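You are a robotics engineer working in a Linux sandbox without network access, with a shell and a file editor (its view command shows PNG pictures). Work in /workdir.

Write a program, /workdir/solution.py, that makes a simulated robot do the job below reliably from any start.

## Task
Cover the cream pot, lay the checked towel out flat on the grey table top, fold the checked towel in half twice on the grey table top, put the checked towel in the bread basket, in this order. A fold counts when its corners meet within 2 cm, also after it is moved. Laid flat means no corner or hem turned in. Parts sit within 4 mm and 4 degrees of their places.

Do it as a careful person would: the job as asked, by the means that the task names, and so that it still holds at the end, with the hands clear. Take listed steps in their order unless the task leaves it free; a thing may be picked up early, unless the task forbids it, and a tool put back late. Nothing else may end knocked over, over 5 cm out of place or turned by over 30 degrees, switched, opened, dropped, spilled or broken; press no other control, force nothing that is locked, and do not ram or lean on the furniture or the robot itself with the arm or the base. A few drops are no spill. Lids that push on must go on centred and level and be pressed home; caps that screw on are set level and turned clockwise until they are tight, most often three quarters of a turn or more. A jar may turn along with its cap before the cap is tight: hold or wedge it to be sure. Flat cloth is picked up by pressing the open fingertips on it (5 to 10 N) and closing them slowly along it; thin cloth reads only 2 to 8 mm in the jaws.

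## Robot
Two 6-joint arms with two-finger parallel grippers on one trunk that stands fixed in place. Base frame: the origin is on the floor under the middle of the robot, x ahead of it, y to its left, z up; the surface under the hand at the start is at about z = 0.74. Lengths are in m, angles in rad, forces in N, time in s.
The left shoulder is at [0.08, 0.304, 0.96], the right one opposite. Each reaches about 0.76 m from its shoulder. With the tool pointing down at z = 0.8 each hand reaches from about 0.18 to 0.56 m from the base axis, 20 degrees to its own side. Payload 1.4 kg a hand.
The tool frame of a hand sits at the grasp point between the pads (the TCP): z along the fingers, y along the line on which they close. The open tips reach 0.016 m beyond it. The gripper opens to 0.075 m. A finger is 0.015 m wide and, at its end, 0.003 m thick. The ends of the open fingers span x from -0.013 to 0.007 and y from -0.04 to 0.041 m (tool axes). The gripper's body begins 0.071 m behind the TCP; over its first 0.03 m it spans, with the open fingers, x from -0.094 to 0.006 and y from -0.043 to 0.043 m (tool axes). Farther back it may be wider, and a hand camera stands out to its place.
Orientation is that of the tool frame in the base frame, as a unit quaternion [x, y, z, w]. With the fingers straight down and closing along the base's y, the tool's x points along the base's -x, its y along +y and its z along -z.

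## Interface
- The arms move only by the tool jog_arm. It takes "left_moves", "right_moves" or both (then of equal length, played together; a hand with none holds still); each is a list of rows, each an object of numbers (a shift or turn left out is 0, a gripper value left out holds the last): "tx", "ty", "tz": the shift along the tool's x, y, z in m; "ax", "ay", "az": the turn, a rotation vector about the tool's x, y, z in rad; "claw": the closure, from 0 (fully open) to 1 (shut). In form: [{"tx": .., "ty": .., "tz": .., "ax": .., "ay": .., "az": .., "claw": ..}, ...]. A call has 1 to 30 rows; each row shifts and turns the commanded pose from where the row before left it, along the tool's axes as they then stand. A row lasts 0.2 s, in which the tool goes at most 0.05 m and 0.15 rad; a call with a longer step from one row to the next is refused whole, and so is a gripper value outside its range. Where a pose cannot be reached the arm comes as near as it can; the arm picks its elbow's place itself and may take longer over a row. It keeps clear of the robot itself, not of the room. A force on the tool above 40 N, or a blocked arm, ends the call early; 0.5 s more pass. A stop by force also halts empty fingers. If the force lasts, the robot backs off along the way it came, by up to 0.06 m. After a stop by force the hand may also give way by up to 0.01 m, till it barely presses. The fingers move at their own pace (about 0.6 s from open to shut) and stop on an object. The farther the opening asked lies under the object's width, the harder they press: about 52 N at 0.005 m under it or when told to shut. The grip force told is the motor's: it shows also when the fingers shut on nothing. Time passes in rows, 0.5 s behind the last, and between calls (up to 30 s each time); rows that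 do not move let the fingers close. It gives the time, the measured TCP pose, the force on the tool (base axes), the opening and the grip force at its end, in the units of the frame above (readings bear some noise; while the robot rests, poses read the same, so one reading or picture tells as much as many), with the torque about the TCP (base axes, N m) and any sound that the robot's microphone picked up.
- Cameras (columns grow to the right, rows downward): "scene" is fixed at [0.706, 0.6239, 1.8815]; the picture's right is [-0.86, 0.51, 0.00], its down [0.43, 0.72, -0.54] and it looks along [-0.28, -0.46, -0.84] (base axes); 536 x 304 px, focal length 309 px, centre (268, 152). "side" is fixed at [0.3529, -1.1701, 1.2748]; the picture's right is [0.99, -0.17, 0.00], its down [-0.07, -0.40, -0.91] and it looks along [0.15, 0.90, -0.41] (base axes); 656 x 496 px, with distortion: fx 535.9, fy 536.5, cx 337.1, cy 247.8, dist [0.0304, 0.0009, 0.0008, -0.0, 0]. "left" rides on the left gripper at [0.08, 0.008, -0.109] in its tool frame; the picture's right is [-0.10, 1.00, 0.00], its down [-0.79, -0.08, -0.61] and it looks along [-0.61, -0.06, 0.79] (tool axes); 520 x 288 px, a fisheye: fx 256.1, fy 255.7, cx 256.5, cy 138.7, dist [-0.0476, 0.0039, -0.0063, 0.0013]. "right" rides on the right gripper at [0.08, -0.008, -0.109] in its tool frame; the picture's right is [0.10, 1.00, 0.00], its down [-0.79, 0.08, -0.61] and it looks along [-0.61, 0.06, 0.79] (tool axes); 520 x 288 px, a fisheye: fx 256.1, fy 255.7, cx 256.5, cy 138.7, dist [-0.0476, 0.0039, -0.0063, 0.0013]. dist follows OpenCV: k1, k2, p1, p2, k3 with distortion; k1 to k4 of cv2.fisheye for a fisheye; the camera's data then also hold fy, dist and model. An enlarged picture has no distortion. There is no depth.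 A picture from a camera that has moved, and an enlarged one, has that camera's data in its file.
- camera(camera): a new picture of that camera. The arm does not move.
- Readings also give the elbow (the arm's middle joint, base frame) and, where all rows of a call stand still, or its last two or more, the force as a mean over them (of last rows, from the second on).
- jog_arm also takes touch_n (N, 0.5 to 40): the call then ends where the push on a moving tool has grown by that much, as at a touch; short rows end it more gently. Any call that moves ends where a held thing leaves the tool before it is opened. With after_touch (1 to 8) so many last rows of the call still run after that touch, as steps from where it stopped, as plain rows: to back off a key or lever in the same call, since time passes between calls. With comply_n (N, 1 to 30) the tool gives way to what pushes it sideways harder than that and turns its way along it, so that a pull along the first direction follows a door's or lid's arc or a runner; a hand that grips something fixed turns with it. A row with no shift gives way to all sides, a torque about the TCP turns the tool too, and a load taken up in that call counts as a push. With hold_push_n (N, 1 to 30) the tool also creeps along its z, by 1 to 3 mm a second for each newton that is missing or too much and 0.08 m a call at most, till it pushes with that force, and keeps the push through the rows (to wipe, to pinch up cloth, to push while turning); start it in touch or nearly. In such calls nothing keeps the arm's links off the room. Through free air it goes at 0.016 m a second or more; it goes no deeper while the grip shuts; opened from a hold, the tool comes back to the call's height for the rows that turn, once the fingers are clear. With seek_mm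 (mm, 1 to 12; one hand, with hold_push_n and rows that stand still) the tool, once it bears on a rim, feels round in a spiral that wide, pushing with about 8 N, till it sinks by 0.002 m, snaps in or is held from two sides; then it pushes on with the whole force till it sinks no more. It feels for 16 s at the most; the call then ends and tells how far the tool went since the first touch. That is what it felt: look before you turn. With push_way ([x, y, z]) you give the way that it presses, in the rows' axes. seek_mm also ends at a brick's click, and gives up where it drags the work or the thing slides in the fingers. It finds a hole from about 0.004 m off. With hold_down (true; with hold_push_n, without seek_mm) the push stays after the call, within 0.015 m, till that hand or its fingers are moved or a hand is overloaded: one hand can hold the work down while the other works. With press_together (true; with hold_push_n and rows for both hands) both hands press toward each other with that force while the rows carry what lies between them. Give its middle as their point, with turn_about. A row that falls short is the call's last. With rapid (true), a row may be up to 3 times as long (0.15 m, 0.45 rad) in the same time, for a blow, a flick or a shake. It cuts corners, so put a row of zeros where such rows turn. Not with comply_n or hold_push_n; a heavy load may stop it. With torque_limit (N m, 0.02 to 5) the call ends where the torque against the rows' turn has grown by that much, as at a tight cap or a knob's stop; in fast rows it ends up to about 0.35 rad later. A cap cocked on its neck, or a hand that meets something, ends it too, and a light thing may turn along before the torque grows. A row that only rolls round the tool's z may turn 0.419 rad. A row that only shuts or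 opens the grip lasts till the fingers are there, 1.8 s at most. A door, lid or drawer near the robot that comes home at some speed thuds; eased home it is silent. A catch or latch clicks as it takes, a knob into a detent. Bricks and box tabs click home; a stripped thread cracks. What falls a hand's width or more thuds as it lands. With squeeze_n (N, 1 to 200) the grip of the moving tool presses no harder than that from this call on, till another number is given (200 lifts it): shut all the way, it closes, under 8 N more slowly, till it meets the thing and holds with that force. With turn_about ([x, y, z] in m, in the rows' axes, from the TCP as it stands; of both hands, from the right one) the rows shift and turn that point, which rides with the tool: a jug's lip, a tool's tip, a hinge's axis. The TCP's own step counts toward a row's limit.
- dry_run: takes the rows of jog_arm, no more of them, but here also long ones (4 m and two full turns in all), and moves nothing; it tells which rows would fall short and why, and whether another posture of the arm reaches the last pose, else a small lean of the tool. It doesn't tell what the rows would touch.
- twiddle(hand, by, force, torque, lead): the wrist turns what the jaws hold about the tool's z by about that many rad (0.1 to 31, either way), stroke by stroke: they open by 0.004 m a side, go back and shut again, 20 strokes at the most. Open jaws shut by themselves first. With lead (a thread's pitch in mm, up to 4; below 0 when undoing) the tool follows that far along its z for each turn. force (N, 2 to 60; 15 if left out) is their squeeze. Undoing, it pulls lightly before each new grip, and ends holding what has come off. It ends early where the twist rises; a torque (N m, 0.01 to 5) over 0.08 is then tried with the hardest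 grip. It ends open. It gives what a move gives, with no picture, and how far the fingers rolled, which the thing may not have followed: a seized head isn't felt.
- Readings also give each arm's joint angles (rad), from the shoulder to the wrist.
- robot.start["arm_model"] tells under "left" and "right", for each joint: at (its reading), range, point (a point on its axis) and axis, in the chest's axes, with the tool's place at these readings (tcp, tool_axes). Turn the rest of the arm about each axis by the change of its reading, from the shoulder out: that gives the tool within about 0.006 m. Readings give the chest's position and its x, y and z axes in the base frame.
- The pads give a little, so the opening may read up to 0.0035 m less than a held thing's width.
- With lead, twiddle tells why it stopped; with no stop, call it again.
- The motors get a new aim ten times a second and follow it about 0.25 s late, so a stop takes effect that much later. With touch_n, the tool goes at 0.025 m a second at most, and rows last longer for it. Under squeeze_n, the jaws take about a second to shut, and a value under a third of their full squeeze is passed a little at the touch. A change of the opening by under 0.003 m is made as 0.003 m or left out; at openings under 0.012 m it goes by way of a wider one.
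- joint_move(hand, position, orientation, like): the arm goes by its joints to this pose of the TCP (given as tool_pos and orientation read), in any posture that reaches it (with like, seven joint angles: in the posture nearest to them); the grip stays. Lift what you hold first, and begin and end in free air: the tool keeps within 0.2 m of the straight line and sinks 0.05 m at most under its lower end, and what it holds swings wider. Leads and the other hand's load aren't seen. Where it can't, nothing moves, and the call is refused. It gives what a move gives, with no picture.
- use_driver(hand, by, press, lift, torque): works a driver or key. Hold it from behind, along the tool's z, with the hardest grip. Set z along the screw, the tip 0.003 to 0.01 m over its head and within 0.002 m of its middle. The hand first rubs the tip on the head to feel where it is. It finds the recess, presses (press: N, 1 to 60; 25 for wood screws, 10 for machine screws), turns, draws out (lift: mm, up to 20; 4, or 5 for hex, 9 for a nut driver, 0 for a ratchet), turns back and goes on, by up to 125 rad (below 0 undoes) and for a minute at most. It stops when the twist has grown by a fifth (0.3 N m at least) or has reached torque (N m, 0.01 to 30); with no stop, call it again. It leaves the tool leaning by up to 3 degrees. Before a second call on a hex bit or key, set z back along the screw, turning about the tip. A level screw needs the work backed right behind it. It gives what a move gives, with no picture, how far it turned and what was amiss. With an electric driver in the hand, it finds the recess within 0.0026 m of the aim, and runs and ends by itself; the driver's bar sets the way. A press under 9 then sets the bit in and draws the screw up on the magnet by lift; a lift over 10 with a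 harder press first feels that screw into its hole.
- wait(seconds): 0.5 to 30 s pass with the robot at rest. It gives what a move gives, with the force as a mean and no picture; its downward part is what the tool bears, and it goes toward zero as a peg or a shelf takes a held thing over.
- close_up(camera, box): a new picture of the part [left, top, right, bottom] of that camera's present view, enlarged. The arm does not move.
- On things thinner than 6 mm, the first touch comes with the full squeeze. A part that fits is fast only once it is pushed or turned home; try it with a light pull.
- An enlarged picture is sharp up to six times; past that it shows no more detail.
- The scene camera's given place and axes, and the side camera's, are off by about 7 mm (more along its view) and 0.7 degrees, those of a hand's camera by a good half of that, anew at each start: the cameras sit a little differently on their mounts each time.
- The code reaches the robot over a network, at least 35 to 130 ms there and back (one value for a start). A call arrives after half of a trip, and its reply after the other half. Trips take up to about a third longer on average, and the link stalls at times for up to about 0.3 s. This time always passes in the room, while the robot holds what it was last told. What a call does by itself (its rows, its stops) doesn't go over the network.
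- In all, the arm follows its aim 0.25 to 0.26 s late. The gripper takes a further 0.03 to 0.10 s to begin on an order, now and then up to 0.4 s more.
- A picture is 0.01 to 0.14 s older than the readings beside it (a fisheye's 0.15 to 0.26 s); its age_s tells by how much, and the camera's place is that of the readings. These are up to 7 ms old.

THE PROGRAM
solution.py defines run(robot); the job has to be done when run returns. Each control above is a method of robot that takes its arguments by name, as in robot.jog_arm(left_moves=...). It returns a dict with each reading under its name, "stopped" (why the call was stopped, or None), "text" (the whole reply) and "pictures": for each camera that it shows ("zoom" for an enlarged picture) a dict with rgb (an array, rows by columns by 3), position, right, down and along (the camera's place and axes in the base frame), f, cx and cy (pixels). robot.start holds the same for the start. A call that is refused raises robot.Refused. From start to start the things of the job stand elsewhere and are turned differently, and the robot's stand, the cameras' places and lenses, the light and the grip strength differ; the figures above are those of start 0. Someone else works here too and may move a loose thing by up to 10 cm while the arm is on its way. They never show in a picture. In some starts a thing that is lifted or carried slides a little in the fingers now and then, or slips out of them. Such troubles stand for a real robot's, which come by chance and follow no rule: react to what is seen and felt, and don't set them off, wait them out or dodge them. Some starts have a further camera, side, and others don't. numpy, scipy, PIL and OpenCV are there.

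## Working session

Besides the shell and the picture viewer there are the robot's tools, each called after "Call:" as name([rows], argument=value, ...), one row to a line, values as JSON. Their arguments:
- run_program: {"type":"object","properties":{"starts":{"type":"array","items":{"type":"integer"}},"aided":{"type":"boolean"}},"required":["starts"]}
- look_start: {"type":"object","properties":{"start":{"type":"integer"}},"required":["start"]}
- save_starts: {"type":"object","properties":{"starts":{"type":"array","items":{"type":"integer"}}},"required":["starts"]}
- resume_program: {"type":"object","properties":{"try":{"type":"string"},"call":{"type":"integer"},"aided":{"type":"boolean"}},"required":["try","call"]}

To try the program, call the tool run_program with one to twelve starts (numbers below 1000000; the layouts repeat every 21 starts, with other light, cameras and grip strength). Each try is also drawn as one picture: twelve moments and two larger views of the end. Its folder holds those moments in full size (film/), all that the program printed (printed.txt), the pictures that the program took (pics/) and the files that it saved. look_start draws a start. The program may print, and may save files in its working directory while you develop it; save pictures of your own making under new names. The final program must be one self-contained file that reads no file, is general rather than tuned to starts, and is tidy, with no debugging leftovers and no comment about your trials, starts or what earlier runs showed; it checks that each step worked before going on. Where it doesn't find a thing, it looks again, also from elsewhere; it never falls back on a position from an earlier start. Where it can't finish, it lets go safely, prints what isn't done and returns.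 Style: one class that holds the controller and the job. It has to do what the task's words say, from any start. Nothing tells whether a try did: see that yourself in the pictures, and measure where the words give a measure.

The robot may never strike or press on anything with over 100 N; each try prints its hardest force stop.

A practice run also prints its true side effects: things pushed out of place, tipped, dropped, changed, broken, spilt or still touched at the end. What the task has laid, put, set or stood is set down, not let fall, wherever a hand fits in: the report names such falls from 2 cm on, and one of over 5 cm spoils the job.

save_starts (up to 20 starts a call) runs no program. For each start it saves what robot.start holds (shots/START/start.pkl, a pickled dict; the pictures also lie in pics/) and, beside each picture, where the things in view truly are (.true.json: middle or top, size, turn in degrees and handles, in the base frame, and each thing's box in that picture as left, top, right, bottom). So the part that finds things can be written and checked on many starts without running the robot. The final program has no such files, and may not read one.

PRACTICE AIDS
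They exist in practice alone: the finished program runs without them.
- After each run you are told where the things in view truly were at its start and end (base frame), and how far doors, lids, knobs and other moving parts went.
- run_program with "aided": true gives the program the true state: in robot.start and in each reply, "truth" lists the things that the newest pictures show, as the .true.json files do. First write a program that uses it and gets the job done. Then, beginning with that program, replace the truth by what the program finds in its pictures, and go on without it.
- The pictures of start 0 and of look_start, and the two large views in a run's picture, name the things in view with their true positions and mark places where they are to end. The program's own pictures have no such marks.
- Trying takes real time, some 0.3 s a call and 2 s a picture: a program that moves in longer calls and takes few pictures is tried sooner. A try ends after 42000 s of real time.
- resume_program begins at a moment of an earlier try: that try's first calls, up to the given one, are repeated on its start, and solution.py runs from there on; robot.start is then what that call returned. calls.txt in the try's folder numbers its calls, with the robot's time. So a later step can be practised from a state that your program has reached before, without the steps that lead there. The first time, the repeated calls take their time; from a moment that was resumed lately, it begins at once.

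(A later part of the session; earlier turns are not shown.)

```bash
cd /workdir; ls; ls runs 2>/dev/null | tail -5
```

```text
__pycache__
build.sh
dev.py
mont.py
pics
runs
shots
solution.py
src
src_010
src_013
src_015
src_016
src_023
src_024
src_028
src_033
src_old
start0
tmp
v.sh
034_start117
034_start118
034_start119
034_start120
034_start123
```

```bash
cd /workdir; export OMP_NUM_THREADS=1; python3 tmp/rounds.py 034 2>&1 | cut -c1-220 | head -200
```

```text
105 layout 0 0.04 =0.23@71 
  90s ] s0.58 s0.43 toward(128) =0.64@140 
  212s (0.47,T,T),(0.39,F,T)] s0.43 away(158) =0.81@170 
  262s (0.76,F,T),(0.56,T,F)] =0.88@182 
  280s (0.87,T,T)] =0.83@194 
  296s (1.03,T,T)] s0.438 toward(211) =0.76@223 
  340s (0.97,T,T),(0.58,F,F)] s0.425 away(240) =0.92@252 
  399s (1.06,F,T),(0.75,T,F)] =0.98@264 
  417s (0.98,T,T)] =0.95@276 
  436s (0.99,T,T)] s0.421 away(293) =0.92@305 
  484s (1.01,F,T),(0.82,T,F)] =0.97@317 
  503s (1.01,T,T)] =0.94@329 
  522s (1.01,T,T)] s0.425 away(346) =0.89@358 
  572s (0.98,F,T),(0.69,T,F)]
106 layout 1 0.02 =0.2@74 
  91s ] s0.58 s0.421 toward(131) =0.74@143 
  214s (0.62,T,T),(0.48,F,T)] s0.418 away(177) =0.95@189 
  [189] FLAT aim [0,1,-4,-3,-2,1,3] m{L-1.4,R-2.7} 
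  [216] FOLDED 0.533 [15. 16.] GAP [[-2,-4,-1],[-3,-4,-5],[-1,-476,0],[2,476,4]] aim [3,4,3,2,3,4,2] m{L-1.6} 
  [248] FOLDED 0.27 [17.  24.1] GAP [[-15,21,4],[-28,4,-2],[1,15,2],[12,2,4]] scooped 0.0081 
  [276] FOLDED 0.289 [28.7 23.3] GAP [[-7,-31,4],[20,20,-16],[16,17,4],[-43,-68,16]] [285] DONE
107 layout 2 0.055 =0.19@70 
  87s ] s0.583 s0.422 toward(128) =0.43@140 
  213s ] s0.438 s0.581 s0.428 toward(201) =0.67@213 
  347s (0.74,T,T),(0.31,F,F)] s0.421 away(232) =0.94@244 
  400s (1.04,F,T),(0.85,T,T)] =0.95@256 
  [256] FLAT aim [0,0,-1,-1,2,4,3] m{L-1.0,R-3.4} 
  [284] FOLDED 0.53 [12.5 13.9] GAP [[-7,-4,-1],[-5,-3,-3],[0,-474,2],[-2,473,0]] aim [1,0,0,0,-1,2,2] m{L-1.1} 
  [316] FOLDED 0.265 [13.1 10.6] GAP [[-7,4,1],[-9,1,-1],[7,-2,-8],[-5,5,10]] scooped 0.0036 
  [343] FOLDED 0.276 [13.4 17.5] GAP [[42,-20,0],[6,14,0],[-3,-7,-6],[39,-27,6]] [352] DONE
109 layout 4 0.02 [39] TROUBLE lid a move fell short (stopped in row 5 (left hand): the held thing left the tool; the commanded pose  =0.19@85 
  110s ] s0.377 s0.42 toward(128) =0.27@140 
  206s ] s0.563 s0.401 toward(181) =0.44@193 
  309s ] [207] TROUBLE the towel is not in view =0.14@223 
  365s ] [265] TROUBLE the towel has slipped from the jaws =0.16@282 
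  476s ] s0.554 s0.417 toward(341) =0.67@353 
  610s (0.79,T,F)]
111 layout 6 0.04 =0.21@74 
  96s ] s0.571 s0.41 toward(134) =0.69@146 
  233s (0.73,T,T),(0.36,F,F)] [164] TROUBLE the towel has slipped from the jaws =0.34@181 
  294s ] s0.582 s0.444 toward(223) =0.72@235 
  394s (0.92,T,T)] s0.424 away(253) =0.96@265 
  [265] FLAT aim [2,3,0,-2,2,6,8] m{L-7.0,R-4.0} m{L-1.0,R-4.7} m{R-1.7} 
  [308] FOLDED 0.526 [12.7  8.1] GAP [[4,1,3],[11,0,-6],[8,474,8],[-15,-473,1]] aim [2,4,4,3,3,2,2] m{L-1.2} 
  [341] FOLDED 0.257 [16.8 17.2] GAP [[5,2,1],[0,-9,-1],[91,11,8],[-86,0,-6]] scooped 0.0031 
  [368] FOLDED 0.284 [14.1 38.1] GAP [[-1,-18,-2],[-79,73,-15],[52,-86,11],[26,-5,2]] [377] DONE
113 layout 8 0.04 [40] TROUBLE lid a move fell short (stopped in row 4 (left hand): the held thing left the tool; the commanded pose  =0.21@89 
  116s ] s0.32 s0.467 s0.467 s0.445 toward(181) =0.36@193 
  316s ] s0.542 [226] TROUBLE the towel's corner is not in view =0.53@238 
  395s ] s0.55 s0.44 toward(280) =0.68@292 
  494s (1.0,T,T)] s0.427 away(309) =0.97@321 
  548s (1.01,F,T),(0.85,T,F)] =0.96@333 
  565s (1.02,T,T),(0.97,F,T)]
114 layout 9 0.055 =0.21@74 
  95s ] s0.552 s0.436 toward(131) =0.44@143 
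  221s ] s0.547 s0.407 toward(184) =0.69@196 
  316s (0.48,T,F)] s0.42 toward(215) =0.72@227 
  372s (0.93,T,F)] s0.416 toward(246) =0.61@258 
  428s (0.73,T,T),(0.53,F,F)] s0.443 away(277) =0.75@289 
  481s (0.72,F,F)] s0.413 toward(307) =0.72@319 
  523s (0.94,T,T)] s0.438 away(337) =0.86@349 
  576s (0.89,F,F)]
117 layout 12 0.02 =0.21@70 
  90s ] s0.549 s0.438 toward(128) =0.64@140 
  216s (0.9,T,T)] s0.425 away(158) =0.95@170 
  [170] FLAT aim [0,0,-1,-2,-2,4,6] m{L-3.4,R-5.1} m{R-2.5} 
  [205] FOLDED 0.528 [15.7 12.4] GAP [[-19,-6,-5],[-4,-2,-1],[-19,-473,15],[4,469,-19]] aim [6,5,3,2,2,5,5] m{L-0.2} 
  [238] FOLDED 0.272 [20.  15.3] GAP [[-11,20,0],[-11,1,-1],[4,15,-3],[-4,4,4]] scooped 0.011 
  [265] FOLDED 0.295 [27.7 35.7] GAP [[31,12,3],[2,23,6],[20,16,0],[9,-27,-3]] [274] DONE
118 layout 13 0.04 =0.23@72 
  95s ] s0.572 s0.419 toward(130) =0.74@142 
  223s (0.91,T,T)] s0.429 away(160) =0.95@172 
  [172] FLAT aim [2,-1,-1,-5,-2,1,4] m{L-3.7,R-5.6} m{L-2.5,R-4.0} m{R2.7} 
  [215] FOLDED 0.528 [16.8 14.1] GAP [[-5,-3,-4],[-5,-3,-1],[-1,-476,0],[1,476,-3]] aim [4,4,3,3,1,2,3] m{L1.3} 
  [249] FOLDED 0.286 [33.8 12.6] GAP [[13,9,4],[-7,0,-2],[39,-2,1],[-19,11,5]] scooped 0.003 
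  [277] FOLDED 0.304 [29.1 36.6] GAP [[76,-70,4],[3,8,-1],[12,-29,2],[61,-49,3]] [286] DONE
119 layout 14 0.055 =0.27@70 
  92s ] s0.582 s0.424 toward(128) =0.68@140 
  219s (0.54,T,F)] s0.421 toward(166) =0.68@178 
  287s (1.02,T,T),(0.59,F,F)] s0.41 away(209) =0.96@221 
  362s (1.04,F,T),(0.7,T,F)] =0.96@233 
  [233] FLAT aim [9,7,7,1,1,5,2] m{L-2.6,R-1.8} 
  [261] FOLDED 0.518 [13.7 12. ] GAP [[2,-1,6],[3,-1,1],[-2,-474,3],[1,474,2]] aim [3,1,1,0,0,0,2] m{L-3.1} 
  [293] FOLDED 0.279 [35.2 22.7] GAP [[4,-2,0],[-74,-13,3],[83,-23,-2],[-5,34,-1]] scooped 0.0034 
  [320] FOLDED 0.288 [30.2 32.6] GAP [[-3,-3,-1],[-22,64,4],[-14,-75,-4],[33,8,-1]] [329] DONE
120 layout 15 0.02 =0.21@77 
  95s ] s0.575 s0.423 toward(136) =0.7@148 
  230s (0.97,T,T),(0.58,T,F),(0.38,F, s0.441 away(165) =0.81@177 
  280s (0.8,T,T),(0.79,F,F),(0.54,F,F =0.81@189 
  299s (1.01,T,T),(0.79,T,F),(0.34,T, s0.428 toward(206) =0.69@218 
  346s (1.05,T,T),(0.93,F,T),(0.4,F,F s0.443 away(237) =0.79@249 
  393s (0.32,T,F)] s0.442 toward(266) =0.75@278 
  439s (1.05,T,T)] s0.435 away(296) =0.8@308 
  486s (0.97,T,F),(0.76,T,F),(0.45,F, =0.77@320 
  505s (1.03,T,T),(0.8,T,F),(0.33,T,F [339] TROUBLE the towel has slipped from the jaws =0.29@356 
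  564s ]
123 layout 18 0.055 =0.22@73 
  93s ] s0.562 s0.421 toward(132) =0.64@144 
  226s (0.88,T,T)] s0.434 away(163) =0.94@175 
  273s (0.81,T,F)] s0.436 toward(193) =0.71@205 
  320s (0.95,T,T),(0.61,F,F)] s0.415 away(223) =0.87@235 
  372s (0.75,T,F)] =0.97@247 
  391s (1.04,T,T)] =0.93@259 
  410s (1.07,T,T)] s0.434 away(278) =0.8@290 
  460s (0.8,F,T),(0.66,T,F)] =0.82@302 
  479s (0.86,T,F)] s0.422 toward(319) =0.64@331 
  527s (0.83,T,T)] s0.421 away(349) =0.96@361 
  [361] FLAT aim [-1,-2,-2,-1,2,4,8] m{L-7.9,R-4.6} m{L-1.0,R-3.2} 
  [396] FOLDED 0.522 [13.1  5.5] GAP [[-33,-1,0],[-38,0,0],[-11,-475,0],[16,474,0]] aim [3,1,1,2,3,4,5] m{L-1.6} 
  [429] FOLDED 0.249 [17.5 -6.1] GAP [[-38,5,3],[-35,6,1],[-8,-1,1],[5,0,1]] scooped 0.0037 
  [456] FOLDED 0.29 [25.8 19.5] GAP [[4,36,3],[-3,0,-8],[12,48,5],[-5,-12,6]] [465] DONE
```

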